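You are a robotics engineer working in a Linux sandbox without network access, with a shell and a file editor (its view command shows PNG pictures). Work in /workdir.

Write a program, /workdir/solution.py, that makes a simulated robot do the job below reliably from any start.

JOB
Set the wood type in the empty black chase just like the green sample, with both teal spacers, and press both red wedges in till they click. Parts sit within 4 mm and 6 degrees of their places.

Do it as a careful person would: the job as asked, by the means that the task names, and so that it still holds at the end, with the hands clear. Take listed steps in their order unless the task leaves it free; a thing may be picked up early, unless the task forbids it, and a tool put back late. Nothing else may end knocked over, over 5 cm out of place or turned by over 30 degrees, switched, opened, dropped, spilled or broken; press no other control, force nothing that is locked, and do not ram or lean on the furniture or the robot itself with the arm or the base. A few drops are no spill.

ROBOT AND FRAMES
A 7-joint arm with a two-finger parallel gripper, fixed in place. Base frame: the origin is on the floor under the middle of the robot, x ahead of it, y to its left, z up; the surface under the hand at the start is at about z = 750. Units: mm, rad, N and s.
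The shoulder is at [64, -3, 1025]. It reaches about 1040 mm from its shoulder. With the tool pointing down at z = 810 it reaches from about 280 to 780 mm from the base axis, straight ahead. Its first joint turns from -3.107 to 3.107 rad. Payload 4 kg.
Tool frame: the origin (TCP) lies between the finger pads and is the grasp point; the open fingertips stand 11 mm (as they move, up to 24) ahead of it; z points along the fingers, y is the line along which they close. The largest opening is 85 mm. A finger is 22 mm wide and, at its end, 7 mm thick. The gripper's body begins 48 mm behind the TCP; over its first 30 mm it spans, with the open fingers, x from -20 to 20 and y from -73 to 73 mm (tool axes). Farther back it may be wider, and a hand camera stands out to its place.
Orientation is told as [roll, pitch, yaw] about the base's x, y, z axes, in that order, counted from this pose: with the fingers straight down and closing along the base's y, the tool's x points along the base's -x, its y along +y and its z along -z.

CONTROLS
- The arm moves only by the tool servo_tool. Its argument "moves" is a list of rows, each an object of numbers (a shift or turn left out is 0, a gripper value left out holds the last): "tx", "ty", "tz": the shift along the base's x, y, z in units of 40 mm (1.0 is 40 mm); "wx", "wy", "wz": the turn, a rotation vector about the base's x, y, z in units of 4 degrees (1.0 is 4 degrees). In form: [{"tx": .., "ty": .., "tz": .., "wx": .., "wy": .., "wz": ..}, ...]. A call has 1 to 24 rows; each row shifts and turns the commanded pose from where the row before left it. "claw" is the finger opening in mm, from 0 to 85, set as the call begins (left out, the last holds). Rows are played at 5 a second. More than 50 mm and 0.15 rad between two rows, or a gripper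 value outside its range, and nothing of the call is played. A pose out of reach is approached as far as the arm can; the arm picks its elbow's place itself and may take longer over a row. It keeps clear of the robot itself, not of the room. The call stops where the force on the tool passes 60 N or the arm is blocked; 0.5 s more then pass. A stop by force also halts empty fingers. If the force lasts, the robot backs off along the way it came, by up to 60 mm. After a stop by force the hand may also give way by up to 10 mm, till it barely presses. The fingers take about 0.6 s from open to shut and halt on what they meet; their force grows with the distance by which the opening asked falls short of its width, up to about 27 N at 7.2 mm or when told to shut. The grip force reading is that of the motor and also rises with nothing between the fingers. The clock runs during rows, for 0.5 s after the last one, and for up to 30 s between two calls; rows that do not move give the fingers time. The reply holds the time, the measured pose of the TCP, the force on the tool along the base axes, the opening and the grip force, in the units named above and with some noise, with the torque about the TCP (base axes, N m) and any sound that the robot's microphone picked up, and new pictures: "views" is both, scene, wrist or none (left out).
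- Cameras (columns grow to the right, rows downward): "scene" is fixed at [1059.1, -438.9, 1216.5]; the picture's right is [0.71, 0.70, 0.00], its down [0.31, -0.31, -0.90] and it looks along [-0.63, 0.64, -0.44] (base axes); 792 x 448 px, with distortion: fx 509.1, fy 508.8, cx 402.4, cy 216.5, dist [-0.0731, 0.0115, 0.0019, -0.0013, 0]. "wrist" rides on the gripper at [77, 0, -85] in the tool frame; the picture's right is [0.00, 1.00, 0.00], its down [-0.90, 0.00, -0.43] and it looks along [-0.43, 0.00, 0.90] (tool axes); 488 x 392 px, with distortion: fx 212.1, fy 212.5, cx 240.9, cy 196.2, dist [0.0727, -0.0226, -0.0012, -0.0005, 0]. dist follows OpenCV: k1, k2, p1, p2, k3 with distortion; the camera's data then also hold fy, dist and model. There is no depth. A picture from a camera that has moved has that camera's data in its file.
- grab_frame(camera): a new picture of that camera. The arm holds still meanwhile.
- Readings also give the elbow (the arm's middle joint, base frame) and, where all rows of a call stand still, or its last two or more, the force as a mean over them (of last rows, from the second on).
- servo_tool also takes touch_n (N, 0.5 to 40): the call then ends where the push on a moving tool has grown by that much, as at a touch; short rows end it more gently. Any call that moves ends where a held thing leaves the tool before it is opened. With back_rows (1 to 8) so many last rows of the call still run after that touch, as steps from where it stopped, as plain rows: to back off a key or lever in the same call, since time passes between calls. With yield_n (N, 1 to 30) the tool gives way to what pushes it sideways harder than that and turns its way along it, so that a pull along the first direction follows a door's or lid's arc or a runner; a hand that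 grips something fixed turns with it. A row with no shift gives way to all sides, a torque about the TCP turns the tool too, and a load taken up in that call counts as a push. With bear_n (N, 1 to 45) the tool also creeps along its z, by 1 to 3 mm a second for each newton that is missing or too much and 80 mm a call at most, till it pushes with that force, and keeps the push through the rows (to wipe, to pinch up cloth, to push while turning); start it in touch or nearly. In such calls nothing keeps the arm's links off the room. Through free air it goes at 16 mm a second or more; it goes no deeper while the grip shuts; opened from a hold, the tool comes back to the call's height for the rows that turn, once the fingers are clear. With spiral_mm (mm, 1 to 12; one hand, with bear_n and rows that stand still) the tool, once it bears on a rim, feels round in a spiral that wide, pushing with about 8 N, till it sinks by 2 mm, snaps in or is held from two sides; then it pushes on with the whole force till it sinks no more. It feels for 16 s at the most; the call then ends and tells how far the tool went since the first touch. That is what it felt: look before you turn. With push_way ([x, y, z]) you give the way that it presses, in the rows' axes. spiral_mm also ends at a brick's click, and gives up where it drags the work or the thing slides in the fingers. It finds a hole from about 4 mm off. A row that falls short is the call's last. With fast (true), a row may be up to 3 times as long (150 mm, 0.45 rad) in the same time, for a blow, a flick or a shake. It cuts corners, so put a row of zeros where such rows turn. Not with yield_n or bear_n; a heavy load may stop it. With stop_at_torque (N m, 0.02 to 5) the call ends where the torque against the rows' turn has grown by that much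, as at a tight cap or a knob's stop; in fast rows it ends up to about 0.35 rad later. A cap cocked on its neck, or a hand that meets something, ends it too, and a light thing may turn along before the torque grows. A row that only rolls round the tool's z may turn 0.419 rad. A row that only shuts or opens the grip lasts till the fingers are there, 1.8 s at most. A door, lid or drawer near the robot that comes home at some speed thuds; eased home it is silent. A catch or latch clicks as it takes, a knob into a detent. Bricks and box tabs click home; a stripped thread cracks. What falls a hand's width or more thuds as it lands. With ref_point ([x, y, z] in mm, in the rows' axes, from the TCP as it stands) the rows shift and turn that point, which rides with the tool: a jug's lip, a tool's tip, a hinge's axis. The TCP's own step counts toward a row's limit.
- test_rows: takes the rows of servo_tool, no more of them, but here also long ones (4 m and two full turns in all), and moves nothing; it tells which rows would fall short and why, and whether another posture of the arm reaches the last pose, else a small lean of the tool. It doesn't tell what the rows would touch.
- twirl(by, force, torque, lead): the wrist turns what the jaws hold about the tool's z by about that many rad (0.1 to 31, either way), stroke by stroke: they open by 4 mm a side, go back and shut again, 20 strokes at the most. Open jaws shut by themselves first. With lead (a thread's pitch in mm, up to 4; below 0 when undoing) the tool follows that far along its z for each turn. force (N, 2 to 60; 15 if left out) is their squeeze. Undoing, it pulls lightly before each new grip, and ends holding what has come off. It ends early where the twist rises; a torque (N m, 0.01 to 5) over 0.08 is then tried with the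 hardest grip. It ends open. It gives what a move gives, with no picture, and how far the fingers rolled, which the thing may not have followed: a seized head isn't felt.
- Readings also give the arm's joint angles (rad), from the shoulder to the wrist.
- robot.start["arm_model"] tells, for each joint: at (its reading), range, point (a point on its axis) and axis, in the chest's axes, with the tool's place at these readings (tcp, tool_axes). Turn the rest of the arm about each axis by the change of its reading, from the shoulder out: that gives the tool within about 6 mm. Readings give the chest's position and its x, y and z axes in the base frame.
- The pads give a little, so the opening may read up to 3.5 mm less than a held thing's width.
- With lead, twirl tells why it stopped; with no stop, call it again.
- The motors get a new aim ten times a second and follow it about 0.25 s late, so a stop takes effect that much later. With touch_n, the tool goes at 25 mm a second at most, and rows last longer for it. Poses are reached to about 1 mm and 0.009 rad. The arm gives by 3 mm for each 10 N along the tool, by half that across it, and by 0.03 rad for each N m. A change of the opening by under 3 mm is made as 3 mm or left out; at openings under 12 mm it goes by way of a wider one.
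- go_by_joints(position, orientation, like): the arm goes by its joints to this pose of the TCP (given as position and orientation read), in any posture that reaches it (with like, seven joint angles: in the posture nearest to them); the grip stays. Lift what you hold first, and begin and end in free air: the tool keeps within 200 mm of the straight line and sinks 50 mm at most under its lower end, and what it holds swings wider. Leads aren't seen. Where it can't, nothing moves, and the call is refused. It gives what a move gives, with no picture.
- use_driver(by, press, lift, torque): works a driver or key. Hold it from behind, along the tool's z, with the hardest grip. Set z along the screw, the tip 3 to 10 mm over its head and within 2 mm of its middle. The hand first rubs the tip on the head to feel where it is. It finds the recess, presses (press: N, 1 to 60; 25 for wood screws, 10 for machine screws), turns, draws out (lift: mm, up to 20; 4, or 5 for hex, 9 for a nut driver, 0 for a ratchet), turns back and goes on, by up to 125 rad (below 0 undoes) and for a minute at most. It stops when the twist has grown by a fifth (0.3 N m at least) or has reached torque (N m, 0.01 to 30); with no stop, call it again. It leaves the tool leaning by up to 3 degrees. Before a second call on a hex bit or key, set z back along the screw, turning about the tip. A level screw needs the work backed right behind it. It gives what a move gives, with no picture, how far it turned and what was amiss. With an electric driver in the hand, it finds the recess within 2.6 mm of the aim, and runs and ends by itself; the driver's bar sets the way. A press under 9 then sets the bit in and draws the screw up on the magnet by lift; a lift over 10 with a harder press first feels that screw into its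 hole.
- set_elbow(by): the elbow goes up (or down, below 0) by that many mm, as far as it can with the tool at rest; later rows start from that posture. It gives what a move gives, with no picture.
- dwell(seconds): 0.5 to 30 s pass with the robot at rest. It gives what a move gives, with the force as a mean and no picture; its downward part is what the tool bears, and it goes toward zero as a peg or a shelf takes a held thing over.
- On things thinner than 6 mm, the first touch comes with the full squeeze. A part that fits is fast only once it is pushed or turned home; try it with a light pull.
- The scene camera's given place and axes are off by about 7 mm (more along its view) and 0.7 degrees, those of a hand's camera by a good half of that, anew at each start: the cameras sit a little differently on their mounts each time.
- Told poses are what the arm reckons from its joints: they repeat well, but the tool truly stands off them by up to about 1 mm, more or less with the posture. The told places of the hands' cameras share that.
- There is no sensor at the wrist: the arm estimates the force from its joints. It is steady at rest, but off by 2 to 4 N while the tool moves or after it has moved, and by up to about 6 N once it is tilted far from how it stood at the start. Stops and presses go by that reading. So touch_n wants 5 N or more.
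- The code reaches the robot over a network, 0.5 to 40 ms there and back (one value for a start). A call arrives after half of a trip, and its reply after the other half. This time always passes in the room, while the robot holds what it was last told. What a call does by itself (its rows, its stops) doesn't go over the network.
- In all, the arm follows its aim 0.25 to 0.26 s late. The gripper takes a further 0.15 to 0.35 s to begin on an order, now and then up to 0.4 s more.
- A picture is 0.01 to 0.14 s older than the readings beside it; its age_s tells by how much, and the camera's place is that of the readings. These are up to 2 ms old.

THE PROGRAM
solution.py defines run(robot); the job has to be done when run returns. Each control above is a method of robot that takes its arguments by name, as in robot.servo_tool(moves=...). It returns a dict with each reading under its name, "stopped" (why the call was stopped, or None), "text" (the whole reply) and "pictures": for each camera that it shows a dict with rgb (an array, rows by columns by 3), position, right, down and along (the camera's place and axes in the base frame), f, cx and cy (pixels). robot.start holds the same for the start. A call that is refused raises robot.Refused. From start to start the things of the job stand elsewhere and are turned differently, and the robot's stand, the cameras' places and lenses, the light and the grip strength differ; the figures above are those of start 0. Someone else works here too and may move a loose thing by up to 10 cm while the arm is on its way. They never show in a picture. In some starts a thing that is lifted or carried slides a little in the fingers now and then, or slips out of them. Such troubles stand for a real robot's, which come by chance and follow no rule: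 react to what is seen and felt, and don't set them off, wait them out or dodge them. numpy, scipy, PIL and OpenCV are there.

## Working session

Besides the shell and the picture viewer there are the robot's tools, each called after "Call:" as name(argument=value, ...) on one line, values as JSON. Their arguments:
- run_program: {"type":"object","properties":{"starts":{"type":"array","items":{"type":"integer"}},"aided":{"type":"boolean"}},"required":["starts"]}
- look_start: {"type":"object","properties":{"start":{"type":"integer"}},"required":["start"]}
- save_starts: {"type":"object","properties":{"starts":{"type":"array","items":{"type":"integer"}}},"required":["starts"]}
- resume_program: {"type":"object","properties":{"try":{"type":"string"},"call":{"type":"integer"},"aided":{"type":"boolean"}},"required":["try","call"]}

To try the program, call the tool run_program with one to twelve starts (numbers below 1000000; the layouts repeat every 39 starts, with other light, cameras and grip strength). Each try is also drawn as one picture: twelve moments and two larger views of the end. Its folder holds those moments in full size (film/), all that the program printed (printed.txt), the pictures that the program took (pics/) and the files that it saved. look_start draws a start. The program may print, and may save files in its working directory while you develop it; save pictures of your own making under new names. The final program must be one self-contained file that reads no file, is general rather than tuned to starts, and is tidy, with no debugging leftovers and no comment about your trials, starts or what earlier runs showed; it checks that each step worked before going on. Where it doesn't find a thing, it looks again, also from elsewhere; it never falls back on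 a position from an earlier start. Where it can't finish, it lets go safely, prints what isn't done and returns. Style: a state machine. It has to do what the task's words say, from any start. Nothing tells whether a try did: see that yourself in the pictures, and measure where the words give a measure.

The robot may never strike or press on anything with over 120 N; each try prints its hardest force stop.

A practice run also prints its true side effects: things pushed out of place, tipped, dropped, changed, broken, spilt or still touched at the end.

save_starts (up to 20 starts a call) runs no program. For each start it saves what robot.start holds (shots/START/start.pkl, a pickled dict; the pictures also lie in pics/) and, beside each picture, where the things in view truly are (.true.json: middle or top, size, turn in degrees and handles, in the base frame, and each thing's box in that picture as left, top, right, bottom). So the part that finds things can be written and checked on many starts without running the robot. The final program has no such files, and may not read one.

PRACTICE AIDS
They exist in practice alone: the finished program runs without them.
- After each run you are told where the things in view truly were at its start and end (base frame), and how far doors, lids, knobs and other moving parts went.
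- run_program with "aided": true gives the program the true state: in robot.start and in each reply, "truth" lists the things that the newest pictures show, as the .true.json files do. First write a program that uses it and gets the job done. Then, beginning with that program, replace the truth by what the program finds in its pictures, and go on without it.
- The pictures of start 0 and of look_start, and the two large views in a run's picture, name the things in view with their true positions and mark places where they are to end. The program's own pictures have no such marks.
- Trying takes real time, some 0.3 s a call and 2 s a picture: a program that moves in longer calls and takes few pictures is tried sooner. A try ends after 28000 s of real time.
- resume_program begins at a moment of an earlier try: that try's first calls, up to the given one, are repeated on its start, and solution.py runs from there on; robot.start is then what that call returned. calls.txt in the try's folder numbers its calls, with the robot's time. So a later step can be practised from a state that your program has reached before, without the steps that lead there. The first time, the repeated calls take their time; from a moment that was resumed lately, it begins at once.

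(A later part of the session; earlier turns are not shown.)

Call:
run_program(starts=[78,79,80,81,82,83,84,85,86,87,88,89])

```text
start 78: the program ran to its end; ended at 672 s after 353 calls; force stops 0; side effects: none; picture: runs/015_start78/film.png
truly, at the start (base frame, mm): black chase middle [566.0, 219.0, 758.0], turned -65.0 degrees; letter d block middle [348.0, 232.0, 762.0], turned 7.0 degrees; letter g block middle [437.0, 419.0, 762.0], turned -22.0 degrees; letter s block middle [250.0, 353.0, 762.0], turned -121.0 degrees; letter a block middle [269.0, 417.0, 762.0], turned 111.0 degrees; letter n block middle [204.0, 538.0, 762.0], turned 126.0 degrees; letter e block middle [333.0, 343.0, 762.0], turned -50.0 degrees; letter r block middle [406.0, 327.0, 762.0], turned 109.0 degrees; spacing block middle [554.0, 47.0, 760.0], turned 173.0 degrees; spacing stick middle [663.0, -56.0, 760.0], turned -52.0 degrees; red wedge middle [464.0, 154.0, 756.0], turned 149.0 degrees; red wedge middle [791.0, 121.0, 756.0], turned 115.0 degrees; bone folder middle [431.0, 573.0, 756.0], turned -37.0 degrees; blue glued book block middle [101.0, 610.0, 786.0], turned 48.0 degrees; rubber stamp middle [254.0, 672.0, 789.0], turned -45.0 degrees; wooden paste brush middle [558.0, 431.0, 758.0], turned -43.0 degrees
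truly, at the end (base frame, mm): black chase middle [566.0, 219.0, 758.0], turned -65.0 degrees; letter d block middle [572.0, 240.0, 767.0], turned -65.0 degrees; letter g block middle [609.0, 161.0, 767.0], turned -65.0 degrees; letter s block middle [539.0, 309.0, 767.0], turned -65.0 degrees; letter a block middle [596.0, 189.0, 767.0], turned -65.0 degrees; letter n block middle [551.0, 285.0, 767.0], turned 115.0 degrees; letter e block middle [562.0, 262.0, 767.0], turned -65.0 degrees; letter r block middle [584.0, 215.0, 767.0], turned -65.0 degrees; spacing block middle [620.0, 138.0, 765.0], turned 115.0 degrees; spacing stick middle [554.0, 213.0, 765.0], turned 115.0 degrees; red wedge middle [565.0, 157.0, 767.0], turned -65.0 degrees; red wedge middle [518.0, 257.0, 767.0], turned -65.0 degrees; red flat brush middle [724.0, 286.0, 758.0], turned -41.0 degrees; wooden paste brush middle [558.0, 431.0, 758.0], turned -43.0 degrees; cream cover board middle [788.0, 346.0, 754.0], turned -42.0 degrees; grey cover board middle [668.0, 456.0, 754.0], turned -42.0 degrees
insert: the E lies badly in the jaws
Done.

start 79: the program ran to its end; ended at 966 s after 484 calls; force stops 0; side effects: none; picture: runs/015_start79/film.png
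truly, at the start (base frame, mm): black chase middle [682.0, 207.0, 758.0], turned -43.0 degrees; letter d block middle [465.0, 451.0, 762.0], turned -144.0 degrees; letter g block middle [543.0, 331.0, 762.0], turned 45.0 degrees; letter s block middle [373.0, 399.0, 762.0], turned 173.0 degrees; letter a block middle [446.0, 367.0, 762.0], turned -167.0 degrees; letter n block middle [401.0, 313.0, 762.0], turned 58.0 degrees; letter e block middle [473.0, 293.0, 762.0], turned -155.0 degrees; letter r block middle [565.0, 103.0, 762.0], turned -115.0 degrees; spacing block middle [507.0, 153.0, 760.0], turned 6.0 degrees; spacing stick middle [705.0, 2.0, 760.0], turned -42.0 degrees; red wedge middle [798.0, 23.0, 756.0], turned 139.0 degrees; red wedge middle [572.0, 169.0, 756.0], turned 125.0 degrees
truly, at the end (base frame, mm): black chase middle [681.0, 208.0, 758.0], turned -43.0 degrees; letter d block middle [679.0, 229.0, 767.0], turned -43.0 degrees; letter g block middle [742.0, 170.0, 767.0], turned -43.0 degrees; letter s block middle [623.0, 282.0, 767.0], turned -43.0 degrees; letter a block middle [720.0, 191.0, 767.0], turned -43.0 degrees; letter n block middle [643.0, 263.0, 767.0], turned 137.0 degrees; letter e block middle [661.0, 246.0, 767.0], turned -43.0 degrees; letter r block middle [699.0, 211.0, 767.0], turned -43.0 degrees; spacing block middle [759.0, 154.0, 765.0], turned 137.0 degrees; spacing stick middle [672.0, 197.0, 765.0], turned 137.0 degrees; red wedge middle [702.0, 150.0, 767.0], turned -44.0 degrees; red wedge middle [622.0, 225.0, 767.0], turned -44.0 degrees; red flat brush middle [830.0, 251.0, 758.0], turned -41.0 degrees; cream cover board middle [894.0, 310.0, 754.0], turned -42.0 degrees; wooden paste brush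 middle [664.0, 396.0, 758.0], turned -43.0 degrees; green paint dish middle [990.0, 212.0, 762.0], turned -45.0 degrees
truly, parts that move: left table drawer slides from 0 (shut) to 320 (open) mm: 0 at the start, 0 to 0 on the way, 0 at the end
grip: the jaws did not get the S
insert: the N lies badly in the jaws
insert: the E lies badly in the jaws
insert: the E lies badly in the jaws
insert: the D lies badly in the jaws
insert: the R lies badly in the jaws
carry: the arm did not get there (stopped in row 4: the held thing left the tool; the commanded pose is now the measured one)
Done.

start 80: the program ran to its end; ended at 538 s after 288 calls; force stops 0; side effects: none; picture: runs/015_start80/film.png
truly, at the start (base frame, mm): black chase middle [574.0, 278.0, 758.0], turned -63.0 degrees; letter d block middle [486.0, 422.0, 762.0], turned -34.0 degrees; letter g block middle [361.0, 368.0, 762.0], turned -29.0 degrees; letter s block middle [285.0, 518.0, 762.0], turned -111.0 degrees; letter a block middle [300.0, 388.0, 762.0], turned -132.0 degrees; letter n block middle [194.0, 613.0, 762.0], turned 4.0 degrees; letter e block middle [415.0, 237.0, 762.0], turned 170.0 degrees; letter r block middle [206.0, 436.0, 762.0], turned -152.0 degrees; spacing block middle [845.0, 156.0, 760.0], turned 130.0 degrees; spacing stick middle [713.0, -26.0, 760.0], turned 108.0 degrees; red wedge middle [475.0, 194.0, 756.0], turned 145.0 degrees; red wedge middle [750.0, 136.0, 756.0], turned -173.0 degrees; wooden paste brush middle [558.0, 502.0, 758.0], turned -43.0 degrees; red flat brush middle [724.0, 357.0, 758.0], turned -41.0 degrees; grey cover board middle [668.0, 527.0, 754.0], turned -42.0 degrees
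truly, at the end (base frame, mm): black chase middle [574.0, 278.0, 758.0], turned -63.0 degrees; letter d block middle [579.0, 298.0, 767.0], turned -63.0 degrees; letter g block middle [361.0, 368.0, 762.0], turned -29.0 degrees; letter s block middle [545.0, 367.0, 767.0], turned -63.0 degrees; letter a block middle [300.0, 388.0, 762.0], turned -132.0 degrees; letter n block middle [557.0, 343.0, 767.0], turned 117.0 degrees; letter e block middle [569.0, 320.0, 767.0], turned -63.0 degrees; letter r block middle [266.0, 502.0, 762.0], turned 0.0 degrees; spacing block middle [845.0, 156.0, 760.0], turned 130.0 degrees; spacing stick middle [713.0, -26.0, 760.0], turned 108.0 degrees; red wedge middle [475.0, 194.0, 756.0], turned 145.0 degrees; red wedge middle [750.0, 136.0, 756.0], turned -173.0 degrees; red flat brush middle [724.0, 357.0, 758.0], turned -41.0 degrees; cream cover board middle [788.0, 417.0, 754.0], turned -42.0 degrees; wooden paste brush middle [558.0, 502.0, 758.0], turned -43.0 degrees; green paint dish middle [884.0, 319.0, 762.0], turned -45.0 degrees
truly, parts that move: right table drawer slides from 0 (shut) to 320 (open) mm: 0 at the start, 0 to 0 on the way, 0 at the end; left table drawer slides from 0 (shut) to 320 (open) mm: 0 at the start, 0 to 0 on the way, 0 at the end
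insert: the R lies badly in the jaws
insert: the R lies badly in the jaws
insert: the R lies badly in the jaws
insert: the R lies badly in the jaws
insert: the R lies badly in the jaws
insert: the R lies badly in the jaws
insert: the R lies badly in the jaws
insert: the R lies badly in the jaws
insert: the R lies badly in the jaws
insert: the R lies badly in the jaws
Not done: set the R, set the A, set the G, set the block, set the stick, set the wedge, set the wedge, press a wedge home, press a wedge home.

start 81: the program ran to its end; ended at 856 s after 440 calls; force stops 0; side effects: none; picture: runs/015_start81/film.png
truly, at the start (base frame, mm): black chase middle [616.0, 310.0, 758.0], turned -45.0 degrees; letter d block middle [253.0, 587.0, 762.0], turned -116.0 degrees; letter g block middle [445.0, 564.0, 762.0], turned -16.0 degrees; letter s block middle [509.0, 484.0, 762.0], turned 146.0 degrees; letter a block middle [744.0, 325.0, 762.0], turned -99.0 degrees; letter n block middle [431.0, 409.0, 762.0], turned 13.0 degrees; letter e block middle [385.0, 623.0, 762.0], turned -79.0 degrees; letter r block middle [407.0, 507.0, 762.0], turned -102.0 degrees; spacing block middle [481.0, 310.0, 760.0], turned 22.0 degrees; spacing stick middle [749.0, 28.0, 760.0], turned -39.0 degrees; red wedge middle [715.0, 180.0, 756.0], turned 36.0 degrees; red wedge middle [635.0, 151.0, 756.0], turned 179.0 degrees
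truly, at the end (base frame, mm): black chase middle [617.0, 310.0, 758.0], turned -45.0 degrees; letter d block middle [615.0, 332.0, 767.0], turned -45.0 degrees; letter g block middle [676.0, 271.0, 767.0], turned -45.0 degrees; letter s block middle [560.0, 386.0, 767.0], turned -45.0 degrees; letter a block middle [654.0, 292.0, 767.0], turned -45.0 degrees; letter n block middle [579.0, 367.0, 767.0], turned -45.0 degrees; letter e block middle [598.0, 349.0, 767.0], turned -45.0 degrees; letter r block middle [634.0, 313.0, 767.0], turned -45.0 degrees; spacing block middle [695.0, 253.0, 765.0], turned -45.0 degrees; spacing stick middle [607.0, 300.0, 765.0], turned 135.0 degrees; red wedge middle [636.0, 252.0, 767.0], turned -44.0 degrees; red wedge middle [558.0, 329.0, 767.0], turned -45.0 degrees; red flat brush middle [795.0, 357.0, 758.0], turned -41.0 degrees; wooden paste brush middle [629.0, 502.0, 758.0], turned -43.0 degrees; cream cover board middle [859.0, 417.0, 754.0], turned -42.0 degrees; grey cover board middle [739.0, 527.0, 754.0], turned -42.0 degrees
insert: the D lies badly in the jaws
insert: the D lies badly in the jaws
insert: the D lies badly in the jaws
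insert: the arm did not get there (stopped in row 3: the held thing left the tool; the commanded pose is now the measured one)
insert: the R lies badly in the jaws
Done.

start 82: the program ran to its end; ended at 964 s after 550 calls; force stops 0; side effects: none; picture: runs/015_start82/film.png
truly, at the start (base frame, mm): black chase middle [491.0, 314.0, 758.0], turned 170.0 degrees; letter d block middle [401.0, 519.0, 762.0], turned 128.0 degrees; letter g block middle [382.0, 449.0, 762.0], turned -60.0 degrees; letter s block middle [327.0, 392.0, 762.0], turned 89.0 degrees; letter a block middle [279.0, 571.0, 762.0], turned -178.0 degrees; letter n block middle [190.0, 624.0, 762.0], turned -16.0 degrees; letter e block middle [331.0, 652.0, 764.0], turned 119.0 degrees; letter r block middle [240.0, 396.0, 762.0], turned -51.0 degrees; spacing block middle [664.0, 213.0, 760.0], turned 178.0 degrees; spacing stick middle [693.0, -11.0, 760.0], turned -67.0 degrees; red wedge middle [771.0, 149.0, 756.0], turned 45.0 degrees; red wedge middle [611.0, 150.0, 756.0], turned 44.0 degrees; wooden paste brush middle [558.0, 502.0, 758.0], turned -43.0 degrees; left table drawer middle [373.0, 515.0, 658.0], slid to 0.0 (shut 0.0, open 320.0)
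truly, at the end (base frame, mm): black chase middle [491.0, 314.0, 758.0], turned 170.0 degrees; letter d block middle [505.0, 298.0, 767.0], turned 169.0 degrees; letter g block middle [420.0, 314.0, 767.0], turned 169.0 degrees; letter s block middle [580.0, 283.0, 767.0], turned 169.0 degrees; letter a block middle [450.0, 308.0, 767.0], turned 169.0 degrees; letter n block middle [554.0, 289.0, 767.0], turned -11.0 degrees; letter e block middle [529.0, 294.0, 767.0], turned 169.0 degrees; letter r block middle [478.0, 303.0, 767.0], turned 169.0 degrees; spacing block middle [395.0, 318.0, 765.0], turned -10.0 degrees; spacing stick middle [494.0, 338.0, 774.0], turned -12.0 degrees; red wedge middle [771.0, 149.0, 756.0], turned 45.0 degrees; red wedge middle [611.0, 150.0, 756.0], turned 44.0 degrees; wooden paste brush middle [558.0, 502.0, 758.0], turned -43.0 degrees; red flat brush middle [724.0, 357.0, 758.0], turned -41.0 degrees; left table drawer middle [373.0, 515.0, 658.0], slid to 0.0 (shut 0.0, open 320.0); grey cover board middle [668.0, 527.0, 754.0], turned -42.0 degrees
truly, parts that move: left table drawer slides from 0 (shut) to 320 (open) mm: 0 at the start, 0 to 0 on the way, 0 at the end; right table drawer slides from 0 (shut) to 320 (open) mm: 0 at the start, 0 to 0 on the way, 0 at the end
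insert: the E lies badly in the jaws
insert: the E lies badly in the jaws
insert: the E lies badly in the jaws
insert: the E lies badly in the jaws
insert: the E lies badly in the jaws
insert: the D lies badly in the jaws
insert: the stick lies badly in the jaws
carry: the arm did not get there (stopped in row 8: the held thing left the tool; the commanded pose is now the measured one)
Not done: set the stick, set the wedge, set the wedge, press a wedge home, press a wedge home.

start 83: the program ran to its end; ended at 808 s after 418 calls; force stops 0; side effects: none; picture: runs/015_start83/film.png
truly, at the start (base frame, mm): black chase middle [580.0, 264.0, 758.0], turned -46.0 degrees; letter d block middle [362.0, 362.0, 762.0], turned -63.0 degrees; letter g block middle [455.0, 199.0, 762.0], turned 103.0 degrees; letter s block middle [349.0, 586.0, 762.0], turned 55.0 degrees; letter a block middle [182.0, 474.0, 762.0], turned 55.0 degrees; letter n block middle [456.0, 449.0, 762.0], turned 156.0 degrees; letter e block middle [253.0, 533.0, 762.0], turned 134.0 degrees; letter r block middle [418.0, 505.0, 762.0], turned 108.0 degrees; spacing block middle [703.0, 285.0, 760.0], turned -171.0 degrees; spacing stick middle [671.0, -24.0, 760.0], turned 147.0 degrees; red wedge middle [746.0, 176.0, 756.0], turned -133.0 degrees; red wedge middle [567.0, 84.0, 756.0], turned 170.0 degrees
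truly, at the end (base frame, mm): black chase middle [580.0, 264.0, 758.0], turned -46.0 degrees; letter d block middle [579.0, 285.0, 767.0], turned -46.0 degrees; letter g block middle [639.0, 223.0, 767.0], turned -45.0 degrees; letter s block middle [525.0, 340.0, 767.0], turned -46.0 degrees; letter a block middle [618.0, 245.0, 767.0], turned -46.0 degrees; letter n block middle [543.0, 320.0, 767.0], turned 134.0 degrees; letter e block middle [562.0, 302.0, 767.0], turned -46.0 degrees; letter r block middle [597.0, 266.0, 767.0], turned -46.0 degrees; spacing block middle [657.0, 206.0, 765.0], turned 134.0 degrees; spacing stick middle [530.0, 163.0, 757.0], turned -57.0 degrees; red wedge middle [746.0, 176.0, 756.0], turned -133.0 degrees; red wedge middle [549.0, 76.0, 756.0], turned 157.0 degrees; wooden paste brush middle [593.0, 467.0, 758.0], turned -43.0 degrees; red flat brush middle [759.0, 322.0, 758.0], turned -41.0 degrees; grey cover board middle [703.0, 492.0, 754.0], turned -42.0 degrees; paste dish middle [594.0, 580.0, 762.0], turned -45.0 degrees
truly, parts that move: right table drawer slides from 0 (shut) to 320 (open) mm: 0 at the start, 0 to 0 on the way, 0 at the end; left table drawer slides from 0 (shut) to 320 (open) mm: 0 at the start, 0 to 0 on the way, 0 at the end
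carry: the arm did not get there (stopped in row 4: the held thing left the tool; the commanded pose is now the measured one)
insert: the R lies badly in the jaws
carry: the arm did not get there (stopped in row 23: the held thing left the tool; the commanded pose is now the measured one)
grip: the jaws did not get the stick
grip: the jaws did not get the stick
grip: the jaws did not get the stick
grip: the jaws did not get the stick
grip: the jaws did not get the stick
grip: the jaws did not get the stick
grip: the jaws did not get the stick
Not done: set the stick, set the wedge, set the wedge, press a wedge home, press a wedge home.

start 84: the program ran to its end; ended at 523 s after 253 calls; force stops 0; side effects: none; picture: runs/015_start84/film.png
truly, at the start (base frame, mm): black chase middle [609.0, 264.0, 758.0], turned -23.0 degrees; letter d block middle [460.0, 466.0, 762.0], turned -15.0 degrees; letter g block middle [290.0, 518.0, 762.0], turned 91.0 degrees; letter s block middle [485.0, 204.0, 762.0], turned -156.0 degrees; letter a block middle [254.0, 423.0, 762.0], turned -175.0 degrees; letter n block middle [461.0, 376.0, 762.0], turned -47.0 degrees; letter e block middle [349.0, 469.0, 762.0], turned -165.0 degrees; letter r block middle [531.0, 121.0, 762.0], turned -170.0 degrees; spacing block middle [656.0, -52.0, 760.0], turned -128.0 degrees; spacing stick middle [731.0, -59.0, 760.0], turned -53.0 degrees; red wedge middle [771.0, 103.0, 756.0], turned -116.0 degrees; red wedge middle [713.0, 130.0, 756.0], turned 69.0 degrees; blue glued book block middle [172.0, 610.0, 786.0], turned 48.0 degrees; rust glued book block middle [169.0, 608.0, 762.0], turned 45.0 degrees; rubber stamp middle [325.0, 672.0, 789.0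], turned -45.0 degrees; bone folder middle [501.0, 573.0, 756.0], turned -37.0 degrees
truly, at the end (base frame, mm): black chase middle [609.0, 264.0, 758.0], turned -23.0 degrees; letter d block middle [460.0, 466.0, 762.0], turned -15.0 degrees; letter g block middle [290.0, 518.0, 762.0], turned 91.0 degrees; letter s block middle [529.0, 313.0, 767.0], turned -24.0 degrees; letter a block middle [254.0, 423.0, 762.0], turned -175.0 degrees; letter n block middle [555.0, 302.0, 767.0], turned 157.0 degrees; letter e block middle [401.0, 349.0, 762.0], turned 105.0 degrees; letter r block middle [531.0, 121.0, 762.0], turned -170.0 degrees; spacing block middle [656.0, -52.0, 760.0], turned -128.0 degrees; spacing stick middle [731.0, -59.0, 760.0], turned -53.0 degrees; red wedge middle [771.0, 103.0, 756.0], turned -116.0 degrees; red wedge middle [713.0, 130.0, 756.0], turned 69.0 degrees; wooden paste brush middle [629.0, 431.0, 758.0], turned -43.0 degrees; grey cover board middle [739.0, 456.0, 754.0], turned -42.0 degrees; red flat brush middle [795.0, 286.0, 758.0], turned -41.0 degrees; paste dish middle [629.0, 545.0, 762.0], turned -45.0 degrees
insert: the E lies badly in the jaws
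carry: the arm did not get there (stopped in row 4: the held thing left the tool; the commanded pose is now the measured one)
carry: the arm did not get there (stopped in row 9: the held thing left the tool; the commanded pose is now the measured one)
insert: the E lies badly in the jaws
carry: the arm did not get there (stopped in row 15: the held thing left the tool; the commanded pose is now the measured one)
insert: the E lies badly in the jaws
insert: the E lies badly in the jaws
insert: the E lies badly in the jaws
insert: the E lies badly in the jaws
insert: the E lies badly in the jaws
carry: the arm did not get there (stopped in row 13: the held thing left the tool; the commanded pose is now the measured one)
insert: the E lies badly in the jaws
Not done: set the E, set the D, set the R, set the A, set the G, set the block, set the stick, set the wedge, set the wedge, press a wedge home, press a wedge home.

start 85: the program ran to its end; ended at 899 s after 459 calls; force stops 0; side effects: none; picture: runs/015_start85/film.png
truly, at the start (base frame, mm): black chase middle [584.0, 241.0, 758.0], turned -166.0 degrees; letter d block middle [405.0, 412.0, 762.0], turned 69.0 degrees; letter g block middle [439.0, 467.0, 762.0], turned -133.0 degrees; letter s block middle [483.0, 115.0, 762.0], turned 52.0 degrees; letter a block middle [342.0, 322.0, 762.0], turned -132.0 degrees; letter n block middle [422.0, 604.0, 764.0], turned -145.0 degrees; letter e block middle [305.0, 482.0, 762.0], turned 52.0 degrees; letter r block middle [403.0, 266.0, 762.0], turned -117.0 degrees; spacing block middle [751.0, 116.0, 760.0], turned -106.0 degrees; spacing stick middle [724.0, -27.0, 760.0], turned 131.0 degrees; red wedge middle [753.0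, 207.0, 756.0], turned 34.0 degrees; red wedge middle [714.0, 59.0, 756.0], turned -68.0 degrees; wooden paste brush middle [647.0, 439.0, 758.0], turned -44.0 degrees; left table drawer middle [444.0, 444.0, 658.0], slid to 0.0 (shut 0.0, open 320.0); bone folder middle [521.0, 583.0, 756.0], turned -38.0 degrees; paste dish middle [649.0, 552.0, 762.0], turned -46.0 degrees
truly, at the end (base frame, mm): black chase middle [584.0, 241.0, 758.0], turned -166.0 degrees; letter d block middle [603.0, 232.0, 767.0], turned -166.0 degrees; letter g block middle [520.0, 211.0, 767.0], turned -166.0 degrees; letter s block middle [678.0, 251.0, 767.0], turned -166.0 degrees; letter a block middle [549.0, 218.0, 767.0], turned -166.0 degrees; letter n block middle [652.0, 244.0, 767.0], turned -166.0 degrees; letter e block middle [627.0, 238.0, 767.0], turned -166.0 degrees; letter r block middle [577.0, 225.0, 767.0], turned -166.0 degrees; spacing block middle [497.0, 205.0, 765.0], turned -166.0 degrees; spacing stick middle [581.0, 255.0, 765.0], turned -166.0 degrees; red wedge middle [524.0, 255.0, 767.0], turned -166.0 degrees; red wedge middle [631.0, 282.0, 767.0], turned 14.0 degrees; wooden paste brush middle [647.0, 439.0, 758.0], turned -44.0 degrees; red flat brush middle [811.0, 291.0, 758.0], turned -42.0 degrees; left table drawer middle [444.0, 444.0, 658.0], slid to 0.0 (shut 0.0, open 320.0); grey cover board middle [757.0, 462.0, 754.0], turned -43.0 degrees
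truly, parts that move: left table drawer slides from 0 (shut) to 320 (open) mm: 0 at the start, 0 to 0 on the way, 0 at the end
insert: the E lies badly in the jaws
insert: the wedge lies badly in the jaws
insert: the wedge met something on its way in
Done.

start 86: the program ran to its end; ended at 701 s after 262 calls; force stops 0; side effects: none; picture: runs/015_start86/film.png
truly, at the start (base frame, mm): black chase middle [609.0, 282.0, 758.0], turned -41.0 degrees; letter d block middle [456.0, 548.0, 763.0], turned 107.0 degrees; letter g block middle [475.0, 405.0, 762.0], turned 115.0 degrees; letter s block middle [521.0, 195.0, 762.0], turned 137.0 degrees; letter a block middle [324.0, 343.0, 762.0], turned 115.0 degrees; letter n block middle [197.0, 614.0, 762.0], turned -94.0 degrees; letter e block middle [440.0, 299.0, 762.0], turned -161.0 degrees; letter r block middle [254.0, 440.0, 762.0], turned 10.0 degrees; spacing block middle [826.0, 169.0, 760.0], turned 36.0 degrees; spacing stick middle [694.0, -32.0, 760.0], turned -42.0 degrees; red wedge middle [595.0, 70.0, 756.0], turned -131.0 degrees; red wedge middle [712.0, 33.0, 756.0], turned -16.0 degrees; wooden paste brush middle [577.0, 509.0, 758.0], turned -42.0 degrees
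truly, at the end (base frame, mm): black chase middle [609.0, 282.0, 758.0], turned -41.0 degrees; letter d block middle [606.0, 303.0, 767.0], turned -41.0 degrees; letter g block middle [672.0, 247.0, 767.0], turned -41.0 degrees; letter s block middle [547.0, 354.0, 767.0], turned -41.0 degrees; letter a block middle [648.0, 267.0, 767.0], turned -41.0 degrees; letter n block middle [568.0, 336.0, 767.0], turned -41.0 degrees; letter e block middle [587.0, 319.0, 767.0], turned -41.0 degrees; letter r block middle [626.0, 286.0, 767.0], turned -41.0 degrees; spacing block middle [690.0, 230.0, 765.0], turned -41.0 degrees; spacing stick middle [599.0, 272.0, 765.0], turned 139.0 degrees; red wedge middle [595.0, 70.0, 756.0], turned -131.0 degrees; red wedge middle [712.0, 33.0, 756.0], turned -16.0 degrees; red flat brush middle [744.0, 366.0, 758.0], turned -40.0 degrees; cream cover board middle [808.0, 426.0, 754.0], turned -41.0 degrees; wooden paste brush middle [577.0, 509.0, 758.0], turned -42.0 degrees; green paint dish middle [904.0, 329.0, 762.0], turned -44.0 degrees
insert: the R lies badly in the jaws
approach: there is no way to take the stick
approach: there is no way to take the stick
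approach: there is no way to take the stick
approach: there is no way to take the stick
approach: there is no way to take the stick
approach: there is no way to take the stick
approach: there is no way to take the stick
approach: there is no way to take the stick
approach: there is no way to take the stick
Not done: set the stick, set the wedge, set the wedge, press a wedge home, press a wedge home.

start 87: the program ran to its end; ended at 756 s after 471 calls; force stops 0; side effects: none; picture: runs/015_start87/film.png
truly, at the start (base frame, mm): black chase middle [532.0, 244.0, 758.0], turned -39.0 degrees; letter d block middle [356.0, 433.0, 762.0], turned 126.0 degrees; letter g block middle [173.0, 439.0, 762.0], turned 62.0 degrees; letter s block middle [524.0, 387.0, 762.0], turned 57.0 degrees; letter a block middle [249.0, 387.0, 762.0], turned 112.0 degrees; letter n block middle [372.0, 321.0, 762.0], turned -131.0 degrees; letter e block middle [440.0, 449.0, 762.0], turned 162.0 degrees; letter r block middle [412.0, 366.0, 762.0], turned -74.0 degrees; spacing block middle [699.0, 120.0, 760.0], turned -6.0 degrees; spacing stick middle [711.0, -114.0, 760.0], turned 144.0 degrees; red wedge middle [638.0, 58.0, 756.0], turned -103.0 degrees; red wedge middle [717.0, 211.0, 756.0], turned -165.0 degrees; wooden paste brush middle [558.0, 431.0, 758.0], turned -43.0 degrees; red flat brush middle [724.0, 286.0, 758.0], turned -41.0 degrees
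truly, at the end (base frame, mm): black chase middle [532.0, 244.0, 758.0], turned -39.0 degrees; letter d block middle [528.0, 265.0, 767.0], turned -39.0 degrees; letter g block middle [596.0, 211.0, 767.0], turned -39.0 degrees; letter s block middle [468.0, 313.0, 767.0], turned -39.0 degrees; letter a block middle [572.0, 230.0, 767.0], turned -39.0 degrees; letter n block middle [489.0, 296.0, 767.0], turned 141.0 degrees; letter e block middle [509.0, 280.0, 767.0], turned -39.0 degrees; letter r block middle [549.0, 248.0, 767.0], turned -39.0 degrees; spacing block middle [615.0, 195.0, 765.0], turned -39.0 degrees; spacing stick middle [523.0, 233.0, 765.0], turned -39.0 degrees; red wedge middle [638.0, 58.0, 756.0], turned -103.0 degrees; red wedge middle [430.0, 349.0, 756.0], turned -97.0 degrees; wooden paste brush middle [558.0, 431.0, 758.0], turned -43.0 degrees; red flat brush middle [724.0, 286.0, 758.0], turned -41.0 degrees; grey cover board middle [668.0, 456.0, 754.0], turned -42.0 degrees; paste dish middle [558.0, 545.0, 762.0], turned -45.0 degrees
insert: the E lies badly in the jaws
insert: the R lies badly in the jaws
insert: the stick met something on its way in
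set_down: something is under the wedge
set_down: something is under the wedge
set_down: something is under the wedge
set_down: something is under the wedge
set_down: something is under the wedge
set_down: something is under the wedge
set_down: something is under the wedge
set_down: something is under the wedge
set_down: something is under the wedge
set_down: something is under the wedge
set_down: something is under the wedge
set_down: something is under the wedge
set_down: something is under the wedge
set_down: something is under the wedge
set_down: something is under the wedge
set_down: something is under the wedge
set_down: something is under the wedge
set_down: something is under the wedge
set_down: something is under the wedge
set_down: something is under the wedge
set_down: something is under the wedge
set_down: something is under the wedge
set_down: something is under the wedge
set_down: something is under the wedge
set_down: something is under the wedge
set_down: something is under the wedge
set_down: something is under the wedge
Not done: set the wedge, set the wedge, press a wedge home, press a wedge home.

start 88: the program ran to its end; ended at 709 s after 365 calls; force stops 0; side effects: none; picture: runs/015_start88/film.png
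truly, at the start (base frame, mm): black chase middle [678.0, 198.0, 758.0], turned -39.0 degrees; letter d block middle [480.0, 219.0, 762.0], turned 30.0 degrees; letter g block middle [476.0, 364.0, 762.0], turned -135.0 degrees; letter s block middle [507.0, 136.0, 762.0], turned 162.0 degrees; letter a block middle [349.0, 518.0, 762.0], turned -156.0 degrees; letter n block middle [268.0, 397.0, 762.0], turned 168.0 degrees; letter e block middle [525.0, 287.0, 762.0], turned 145.0 degrees; letter r block middle [426.0, 325.0, 762.0], turned 63.0 degrees; spacing block middle [558.0, 87.0, 760.0], turned 32.0 degrees; spacing stick middle [698.0, -27.0, 760.0], turned -55.0 degrees; red wedge middle [758.0, 42.0, 756.0], turned 153.0 degrees; red wedge middle [598.0, 123.0, 756.0], turned 171.0 degrees
truly, at the end (base frame, mm): black chase middle [678.0, 198.0, 758.0], turned -39.0 degrees; letter d block middle [674.0, 219.0, 767.0], turned -39.0 degrees; letter g block middle [741.0, 165.0, 767.0], turned -39.0 degrees; letter s block middle [614.0, 268.0, 767.0], turned -39.0 degrees; letter a block middle [717.0, 184.0, 767.0], turned -39.0 degrees; letter n block middle [635.0, 251.0, 767.0], turned 141.0 degrees; letter e block middle [655.0, 235.0, 767.0], turned -39.0 degrees; letter r block middle [695.0, 202.0, 767.0], turned -39.0 degrees; spacing block middle [759.0, 150.0, 765.0], turned 141.0 degrees; spacing stick middle [669.0, 187.0, 765.0], turned -39.0 degrees; red wedge middle [703.0, 142.0, 767.0], turned -38.0 degrees; red wedge middle [618.0, 211.0, 767.0], turned 140.0 degrees; red flat brush middle [830.0, 251.0, 758.0], turned -41.0 degrees; wooden paste brush middle [664.0, 396.0, 758.0], turned -43.0 degrees; cream cover board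 middle [894.0, 311.0, 754.0], turned -42.0 degrees; grey cover board middle [774.0, 421.0, 754.0], turned -42.0 degrees
truly, parts that move: right table drawer slides from 0 (shut) to 320 (open) mm: 0 at the start, 0 to 0 on the way, 0 at the end
insert: the block lies badly in the jaws
Done.

start 89: the program ran to its end; ended at 860 s after 447 calls; force stops 0; side effects: none; picture: runs/015_start89/film.png
truly, at the start (base frame, mm): black chase middle [566.0, 302.0, 758.0], turned -135.0 degrees; letter d block middle [247.0, 543.0, 762.0], turned 163.0 degrees; letter g block middle [317.0, 413.0, 762.0], turned -79.0 degrees; letter s block middle [358.0, 472.0, 762.0], turned -123.0 degrees; letter a block middle [419.0, 602.0, 762.0], turned -57.0 degrees; letter n block middle [555.0, 448.0, 762.0], turned -18.0 degrees; letter e block middle [468.0, 508.0, 762.0], turned 144.0 degrees; letter r block middle [404.0, 366.0, 762.0], turned -4.0 degrees; spacing block middle [654.0, 201.0, 760.0], turned -138.0 degrees; spacing stick middle [679.0, 77.0, 760.0], turned 151.0 degrees; red wedge middle [554.0, 165.0, 756.0], turned 37.0 degrees; red wedge middle [690.0, 245.0, 756.0], turned -45.0 degrees; blue glued book block middle [136.0, 716.0, 786.0], turned 48.0 degrees; rust glued book block middle [134.0, 714.0, 762.0], turned 45.0 degrees; rubber stamp middle [290.0, 778.0, 789.0], turned -45.0 degrees
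truly, at the end (base frame, mm): black chase middle [566.0, 303.0, 758.0], turned -135.0 degrees; letter d block middle [587.0, 304.0, 767.0], turned -135.0 degrees; letter g block middle [526.0, 243.0, 767.0], turned -135.0 degrees; letter s block middle [642.0, 358.0, 767.0], turned -135.0 degrees; letter a block middle [548.0, 265.0, 767.0], turned -135.0 degrees; letter n block middle [623.0, 339.0, 767.0], turned 45.0 degrees; letter e block middle [605.0, 321.0, 767.0], turned -135.0 degrees; letter r block middle [568.0, 285.0, 767.0], turned -135.0 degrees; spacing block middle [509.0, 226.0, 765.0], turned -136.0 degrees; spacing stick middle [556.0, 313.0, 765.0], turned -135.0 degrees; red wedge middle [586.0, 361.0, 767.0], turned -135.0 degrees; red wedge middle [507.0, 284.0, 767.0], turned -135.0 degrees; wooden paste brush middle [593.0, 537.0, 758.0], turned -43.0 degrees; red flat brush middle [759.0, 392.0, 758.0], turned -41.0 degrees; grey cover board middle [703.0, 562.0, 754.0], turned -42.0 degrees; cream cover board middle [824.0, 452.0, 754.0], turned -42.0 degrees
truly, parts that move: right table drawer slides from 0 (shut) to 320 (open) mm: 0 at the start, 0 to 0 on the way, 0 at the end; left table drawer slides from 0 (shut) to 320 (open) mm: 0 at the start, 0 to 0 on the way, 0 at the end
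carry: the arm did not get there (stopped in row 11: the held thing left the tool; the commanded pose is now the measured one)
insert: the wedge met something on its way in
Done.
```

```bash
cd /workdir && for s in 78 79 80 81 82 83 84 85 86 87 88 89; do echo "--- $s: $(grep -c '^in_hand' runs/015_start$s/debug.txt) holds"; grep 'SLID\|left the tool' runs/015_start$s/debug.txt | sed 's/in_hand //; s/; the commanded pose is now the measured one//; s/\[[^]]*\] \[/[/' | grep -v TROUBLE | cut -c1-110 | head -14; done
```

```text
--- 78: 16 holds
R SLID 0.46 0.68 263 [0.8 1.4 6.1 0.0 -2.8 -0.1]
block SLID 0.62 0.73 134 [-3.0 -0.9 2.9 0.2 1.5 -0.3]
wedge SLID 0.85 0.97 108 [0.4 1.0 2.3 -0.4 14.3 0.6]
wedge SLID 0.58 0.96 110 [-0.2 1.0 2.2 0.0 13.9 0.1]
wedge SLID 0.87 0.96 159 [-0.7 -0.7 1.7 0.6 1.8 -0.6]
--- 79: 24 holds
N SLID 0.42 0.76 292 [-3.0 1.3 2.4 0.5 0.9 -0.5]
N SLID 0.58 0.85 292 [0.8 -2.0 -0.1 -0.2 -0.1 0.2]
E SLID 0.37 0.70 238 [-3.8 1.1 1.2 -0.8 4.3 -0.1]
E SLID 0.45 0.73 238 [0.8 -1.8 -0.2 -0.6 -3.7 0.3]
E SLID 0.53 0.77 238 [1.0 -1.8 0.2 -1.0 2.5 0.3]
D SLID 0.44 0.63 262 [-2.5 1.4 4.7 -0.3 3.9 -0.2]
D SLID 0.45 0.75 262 [0.5 -2.1 0.5 -0.2 0.2 -0.0]
D SLID 0.49 0.74 262 [-0.9 1.3 3.5 -0.5 -2.8 -0.4]
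R SLID 0.69 0.78 263 [-1.8 1.1 1.8 -0.6 -1.0 0.0]
A SLID 0.74 0.85 259 [-2.4 1.4 1.7 0.4 1.4 -0.2]
G SLID 0.72 0.87 268 [-1.3 -0.3 1.8 -0.1 -0.8 0.2]
wedge SLID 0.82 0.95 159 [-1.9 -0.2 0.3 -0.1 2.1 0.3]
wedge SLID 0.83 0.94 110 [-0.8 -0.3 6.8 0.1 16.5 -0.2]
REPLY stopped in row 4: the held thing left the tool None t 832.00 [735.2 84.1 815.7] 0.00
--- 80: 24 holds
R SLID 0.65 0.74 263 [-1.5 -0.3 2.8 0.2 3.5 0.0]
R SLID 0.66 0.80 263 [0.3 -0.5 1.7 0.2 2.7 -0.1]
R SLID 0.65 0.79 263 [0.3 -0.6 0.7 0.6 2.9 0.3]
R SLID 0.67 0.77 263 [0.6 -0.4 0.9 0.1 3.0 0.0]
R SLID 0.59 0.71 263 [-1.4 -0.0 -1.2 -0.4 1.0 -0.3]
R SLID 0.71 0.79 263 [0.5 -0.3 0.8 -0.1 2.5 0.2]
--- 81: 24 holds
S SLID 0.40 0.84 241 [-3.8 1.2 0.8 -0.1 -1.0 -0.2]
D SLID 0.58 0.76 262 [-3.2 1.0 1.1 -0.1 -1.8 -0.1]
D SLID 0.41 0.78 262 [-3.2 1.3 0.7 -0.5 -1.3 0.3]
D SLID 0.52 0.79 262 [2.4 -1.3 -0.1 -0.1 0.3 0.2]
D SLID 0.61 0.79 262 [-3.1 1.0 1.3 0.1 -1.8 0.1]
D SLID 0.56 0.82 262 [-2.9 1.3 6.0 -0.2 -1.4 -0.1]
REPLY stopped in row 3: the held thing left the tool None t 332.50 [614.4 327.9 826.5] 30.70
D SLID 0.47 0.67 262 [1.4 0.3 2.2 1.2 -0.2 -1.7]
block SLID 0.63 0.88 134 [-1.3 0.7 5.3 0.2 -1.8 0.6]
wedge SLID 0.70 0.84 159 [0.3 2.0 1.3 -0.2 -0.2 -0.4]
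--- 82: 22 holds
S SLID 0.67 0.78 225 [0.5 0.4 0.7 0.6 -0.3 -0.5]
N SLID 0.43 0.68 276 [0.8 2.4 -0.5 0.1 0.4 -0.9]
E SLID 0.52 0.80 222 [-1.0 1.8 1.9 1.2 2.9 -0.6]
E SLID 0.37 0.86 227 [0.8 -0.3 3.7 -0.7 -2.5 0.2]
E SLID 0.40 0.61 238 [2.2 0.9 -5.7 0.7 -8.5 -0.3]
E SLID 0.64 0.77 225 [-1.8 1.1 5.9 -0.8 6.7 -0.2]
E SLID 0.38 0.76 217 [-1.7 2.3 -0.3 -0.0 1.8 -0.6]
E SLID 0.46 0.75 225 [-1.5 2.5 0.1 -0.0 1.3 -0.9]
E SLID 0.42 0.72 226 [-1.4 2.1 0.3 0.4 -0.0 -0.9]
E SLID 0.67 0.78 227 [1.9 -0.3 -0.8 -0.5 2.4 -0.1]
E SLID 0.44 0.74 227 [-0.7 2.2 0.7 0.1 -0.9 -0.8]
D SLID 0.50 0.63 262 [-3.7 1.3 5.1 0.3 2.1 -0.4]
D SLID 0.33 0.82 249 [4.3 0.3 0.2 0.0 -2.8 0.0]
D SLID 0.40 0.71 245 [-1.8 2.5 -0.1 0.4 -2.3 -0.5]
--- 83: 10 holds
S SLID 0.80 0.93 241 [-0.0 0.6 0.6 0.5 -2.2 -0.0]
REPLY stopped in row 4: the held thing left the tool None t 427.00 [428.2 337.1 820.2] 0.00
block SLID 0.79 0.89 134 [-0.0 0.9 1.5 -0.1 -0.6 0.4]
REPLY stopped in row 23: the held thing left the tool None t 661.00 [580.5 215.5 850.2] 0.00
--- 84: 16 holds
S SLID 0.49 0.82 241 [-2.6 -0.3 3.7 0.2 1.9 -0.2]
E SLID 0.60 0.84 238 [1.0 0.1 0.5 -0.6 -0.2 -0.1]
REPLY stopped in row 4: the held thing left the tool None t 222.20 [419.2 345.2 820.1] 0.00
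REPLY stopped in row 9: the held thing left the tool None t 240.40 [451.5 334.1 820.2] 25.90
REPLY stopped in row 15: the held thing left the tool None t 275.10 [405.2 348.6 820.3] 9.60
E SLID 0.59 0.75 238 [1.2 -0.3 1.0 -0.3 -0.4 -0.1]
E SLID 0.33 0.70 238 [-2.7 -0.5 0.1 0.8 2.5 0.1]
E SLID 0.49 0.69 238 [1.4 -0.1 1.4 0.0 -3.2 0.1]
E SLID 0.36 0.77 238 [1.4 -0.5 3.2 -0.4 -0.9 -0.3]
E SLID 0.40 0.74 238 [-1.8 -0.3 3.6 0.3 2.1 -0.1]
E SLID 0.47 0.73 238 [1.2 -0.5 1.9 -0.2 -2.8 0.3]
REPLY stopped in row 13: the held thing left the tool None t 475.70 [411.7 345.0 819.7] 30.40
E SLID 0.47 0.75 238 [-2.1 -0.3 2.8 0.4 -2.2 -0.2]
E SLID 0.79 0.89 238 [1.3 -0.3 0.1 -0.6 3.6 0.1]
--- 85: 23 holds
N SLID 0.65 0.76 292 [-1.1 -0.3 1.8 -0.5 2.9 0.0]
E SLID 0.68 0.76 224 [0.3 0.7 0.8 -0.2 -0.8 0.5]
E SLID 0.49 0.76 238 [-0.0 1.7 0.6 -0.6 -2.0 0.1]
G SLID 0.54 0.69 268 [-1.1 0.1 4.2 0.0 1.9 -0.0]
stick SLID 0.80 0.90 144 [0.1 -0.3 2.6 -0.0 2.7 0.2]
wedge SLID 0.79 0.93 151 [-2.5 0.8 1.9 0.3 -2.4 -0.2]
wedge SLID 0.78 0.94 159 [-0.8 0.8 1.7 0.5 2.3 -0.1]
wedge SLID 0.53 0.82 159 [2.8 -0.8 -6.2 0.1 -0.7 -0.1]
wedge SLID 0.55 0.96 159 [-3.9 1.0 6.7 -0.1 0.6 -0.4]
wedge SLID 0.65 0.78 159 [1.0 0.4 -1.3 0.3 4.6 -0.0]
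wedge SLID 0.57 0.95 159 [-1.0 -0.2 2.4 -0.1 -3.9 0.1]
wedge SLID 0.81 0.91 159 [-2.2 1.0 1.2 0.3 1.4 0.4]
--- 86: 11 holds
block SLID 0.62 0.78 134 [-2.9 1.1 3.8 0.5 -0.0 -0.5]
--- 87: 42 holds
S SLID 0.62 0.81 241 [-0.7 0.6 2.0 0.3 -1.9 -0.3]
E SLID 0.61 0.81 238 [-1.2 1.7 0.2 0.8 -0.6 -0.0]
E SLID 0.51 0.82 238 [-0.1 1.8 -0.4 1.0 -1.3 -0.1]
D SLID 0.58 0.78 262 [-0.6 1.6 2.7 0.6 -2.6 -0.2]
G SLID 0.59 0.75 268 [-1.4 0.7 3.0 -0.0 -0.5 -0.5]
block SLID 0.78 0.90 116 [-0.3 0.9 0.5 0.6 -0.1 -0.0]
stick SLID 0.84 0.95 150 [-1.0 1.3 3.5 0.1 0.3 -0.1]
wedge SLID 0.64 0.83 151 [0.1 1.9 2.2 0.2 -31.0 -0.3]
--- 88: 16 holds
E SLID 0.54 0.84 238 [0.0 1.7 2.6 -0.1 -5.1 0.3]
R SLID 0.46 0.83 263 [-2.7 -0.6 0.1 0.1 0.1 0.0]
G SLID 0.59 0.87 268 [-2.3 1.4 4.8 0.3 1.9 0.3]
block SLID 0.75 0.95 134 [-2.5 1.5 2.0 -0.1 1.7 -0.1]
wedge SLID 0.87 0.96 159 [0.5 0.7 -1.4 0.4 -2.0 -0.8]
wedge SLID 0.85 0.97 159 [-1.1 -0.1 1.4 0.0 -0.9 0.1]
--- 89: 16 holds
S SLID 0.74 0.87 241 [-1.5 -0.8 2.3 0.0 0.3 0.1]
REPLY stopped in row 11: the held thing left the tool None t 316.10 [493.8 435.5 819.8] 30.80
D SLID 0.73 0.81 262 [-1.1 -0.6 1.6 -0.1 0.3 0.0]
R SLID 0.62 0.79 263 [-0.9 -0.6 3.3 -0.2 1.5 -0.1]
block SLID 0.72 0.95 134 [-1.4 -0.2 3.3 -0.3 1.1 0.1]
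wedge SLID 0.77 0.87 159 [-1.4 -0.4 2.0 -0.5 -1.1 0.4]
wedge SLID 0.85 0.97 159 [1.9 0.7 1.7 0.6 1.1 -0.3]
wedge SLID 0.80 0.97 151 [-0.2 0.0 2.4 -0.3 0.2 0.2]
```

```bash
cd /workdir && grep '^plan\|^drop\|^in_hand\|^seat' runs/015_start80/debug.txt | sed -n 13,24p | cut -c1-150; echo; grep '^plan\|^drop\|^in_hand\|^seat' runs/015_start78/debug.txt | sed -n 5,18p | cut -c1-150;  echo; grep '^plan\|^drop\|^in_hand\|^seat' runs/015_start86/debug.txt | tail -12 | cut -c1-150; grep -B8 -A3 -m1 'something is under' runs/015_start87/debug.txt | cut -c1-170
```

```text
plan 0.00 True 58.00 [0.0 0.0 34.0 0.0 0.0 0.0] [580.5 297.0 754.0 0.0 0.0 -1.1]
in_hand D held 0.63 0.69 262 [-1.1 -0.2 0.1 0.2 0.1 -0.4] [-1.8 -0.1 1.3 0.0 0.4 -0.3]
drop 1.17
seat D [0.2 -0.4 0.1 -0.1 0.0 -0.0]
plan 0.00 True 58.00 [0.0 0.0 34.0 0.0 0.0 0.0] [592.6 273.1 754.1 0.0 -0.0 -1.1]
in_hand R SLID 0.65 0.74 263 [-0.0 -0.4 0.2 -0.1 -0.1 0.2] [-1.5 -0.3 2.8 0.2 3.5 0.0]
drop 7.65
in_hand R held 0.73 0.79 263 [1.2 -0.3 -0.1 0.0 0.4 -0.1] [1.3 -0.3 -0.3 -0.0 3.2 0.0]
plan 0.00 True 58.00 [0.0 0.0 34.0 0.0 0.0 0.0] [592.9 272.9 754.4 0.0 0.0 -1.1]
in_hand R held 0.73 0.76 263 [-1.2 -0.4 0.4 0.4 -0.4 -0.5] [-2.1 -0.2 1.6 0.0 -0.6 -0.6]
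drop 9.37
in_hand R SLID 0.66 0.80 263 [0.8 -0.5 0.4 0.0 1.2 -0.1] [0.3 -0.5 1.7 0.2 2.7 -0.1]

plan 0.00 True 58.00 [0.0 0.0 34.0 0.0 0.0 0.0] [551.4 285.7 754.9 -0.0 0.0 -1.1]
in_hand N held 0.67 0.67 292 [0.6 1.1 0.1 0.0 -0.5 -0.0] [0.7 1.0 -0.8 -0.6 -2.2 0.2]
drop 1.30
seat N [0.2 -0.4 1.2 -0.4 -1.0 0.2]
plan 0.13 True 58.00 [2.2 0.0 34.0 0.0 0.0 0.0] [562.5 262.3 754.8 -0.0 -0.0 -1.1]
in_hand E held 0.76 0.79 238 [-1.0 0.9 -0.2 -0.3 -0.4 0.4] [-1.4 1.1 0.1 -0.7 -1.3 0.3]
drop 11.10
in_hand E held 0.70 0.72 238 [-1.2 -0.1 0.2 -0.0 -0.4 0.2] [-1.4 -0.1 0.1 0.2 2.7 0.1]
plan 0.13 True 58.00 [2.2 0.0 34.0 0.0 0.0 0.0] [562.4 262.9 754.8 0.0 0.0 -1.1]
in_hand E held 0.73 0.74 238 [0.0 0.9 0.0 0.1 0.0 -0.1] [-0.2 0.9 0.3 0.0 -0.0 -0.2]
drop 1.23
seat E [0.1 0.1 0.0 -0.0 0.2 -0.0]
plan 0.00 True 58.00 [0.0 0.0 34.0 0.0 0.0 3.1] [572.6 240.6 755.2 -0.0 -0.0 -1.1]
in_hand D held 0.77 0.78 262 [-1.9 -0.4 0.1 0.0 -0.7 -0.1] [-2.6 -0.6 1.0 0.3 -1.1 -0.2]

seat A [0.5 -0.1 0.0 0.0 0.1 -0.4]
plan 0.00 True 58.00 [0.0 0.0 34.0 0.0 0.0 0.0] [670.8 246.3 754.1 -0.0 -0.0 -0.7]
in_hand G held 0.84 0.87 268 [1.8 -0.1 0.5 0.5 -0.2 -0.5] [1.4 -0.1 1.3 0.8 0.0 -0.5]
drop 0.69
seat G [0.2 -0.2 -0.0 0.0 -0.0 0.5]
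plan 1.34 True 58.00 [0.5 0.0 36.1 0.4 -0.0 -3.1] [688.6 231.0 754.6 -0.0 0.0 -0.7]
in_hand block SLID 0.62 0.78 134 [-0.3 0.5 0.1 -0.1 -0.2 0.3] [-2.9 1.1 3.8 0.5 -0.0 -0.5]
drop 0
seat block [1.6 -0.6 -0.0 0.0 -0.0 0.2]
plan 0.17 True 29.80 [-10.0 0.0 39.2 0.0 0.0 0.0] [598.5 271.3 754.8 0.0 0.0 -0.7]
in_hand stick held 0.66 0.72 127 [-0.1 -0.4 -0.1 -0.0 0.1 0.1] [1.4 0.1 -4.5 0.0 -4.0 -0.4]
drop 9.80
grip 40.00 [0.2 -0.0 -0.3 0.1 -0.2 -0.1] [-0.3 0.0 2.3]
== carry wedge
== inspect wedge
snap 70 cpu 44.29
in_hand wedge SLID 0.64 0.83 151 [1.1 1.3 0.1 0.2 0.0 -0.2] [0.1 1.9 2.2 0.2 -31.0 -0.3]
== set_down wedge
REPLY stopped in row 3: the force on the tool changed by as much as was asked; the commanded pose now lies on the row's line, as far along as the tool got None t 553.20 [
set_down [0.0 8.5 -0.9 -0.0 -0.2 -0.1] None [-0.1 0.5 3.4]
TROUBLE something is under the wedge
== recover wedge
== carry wedge
== inspect wedge
```

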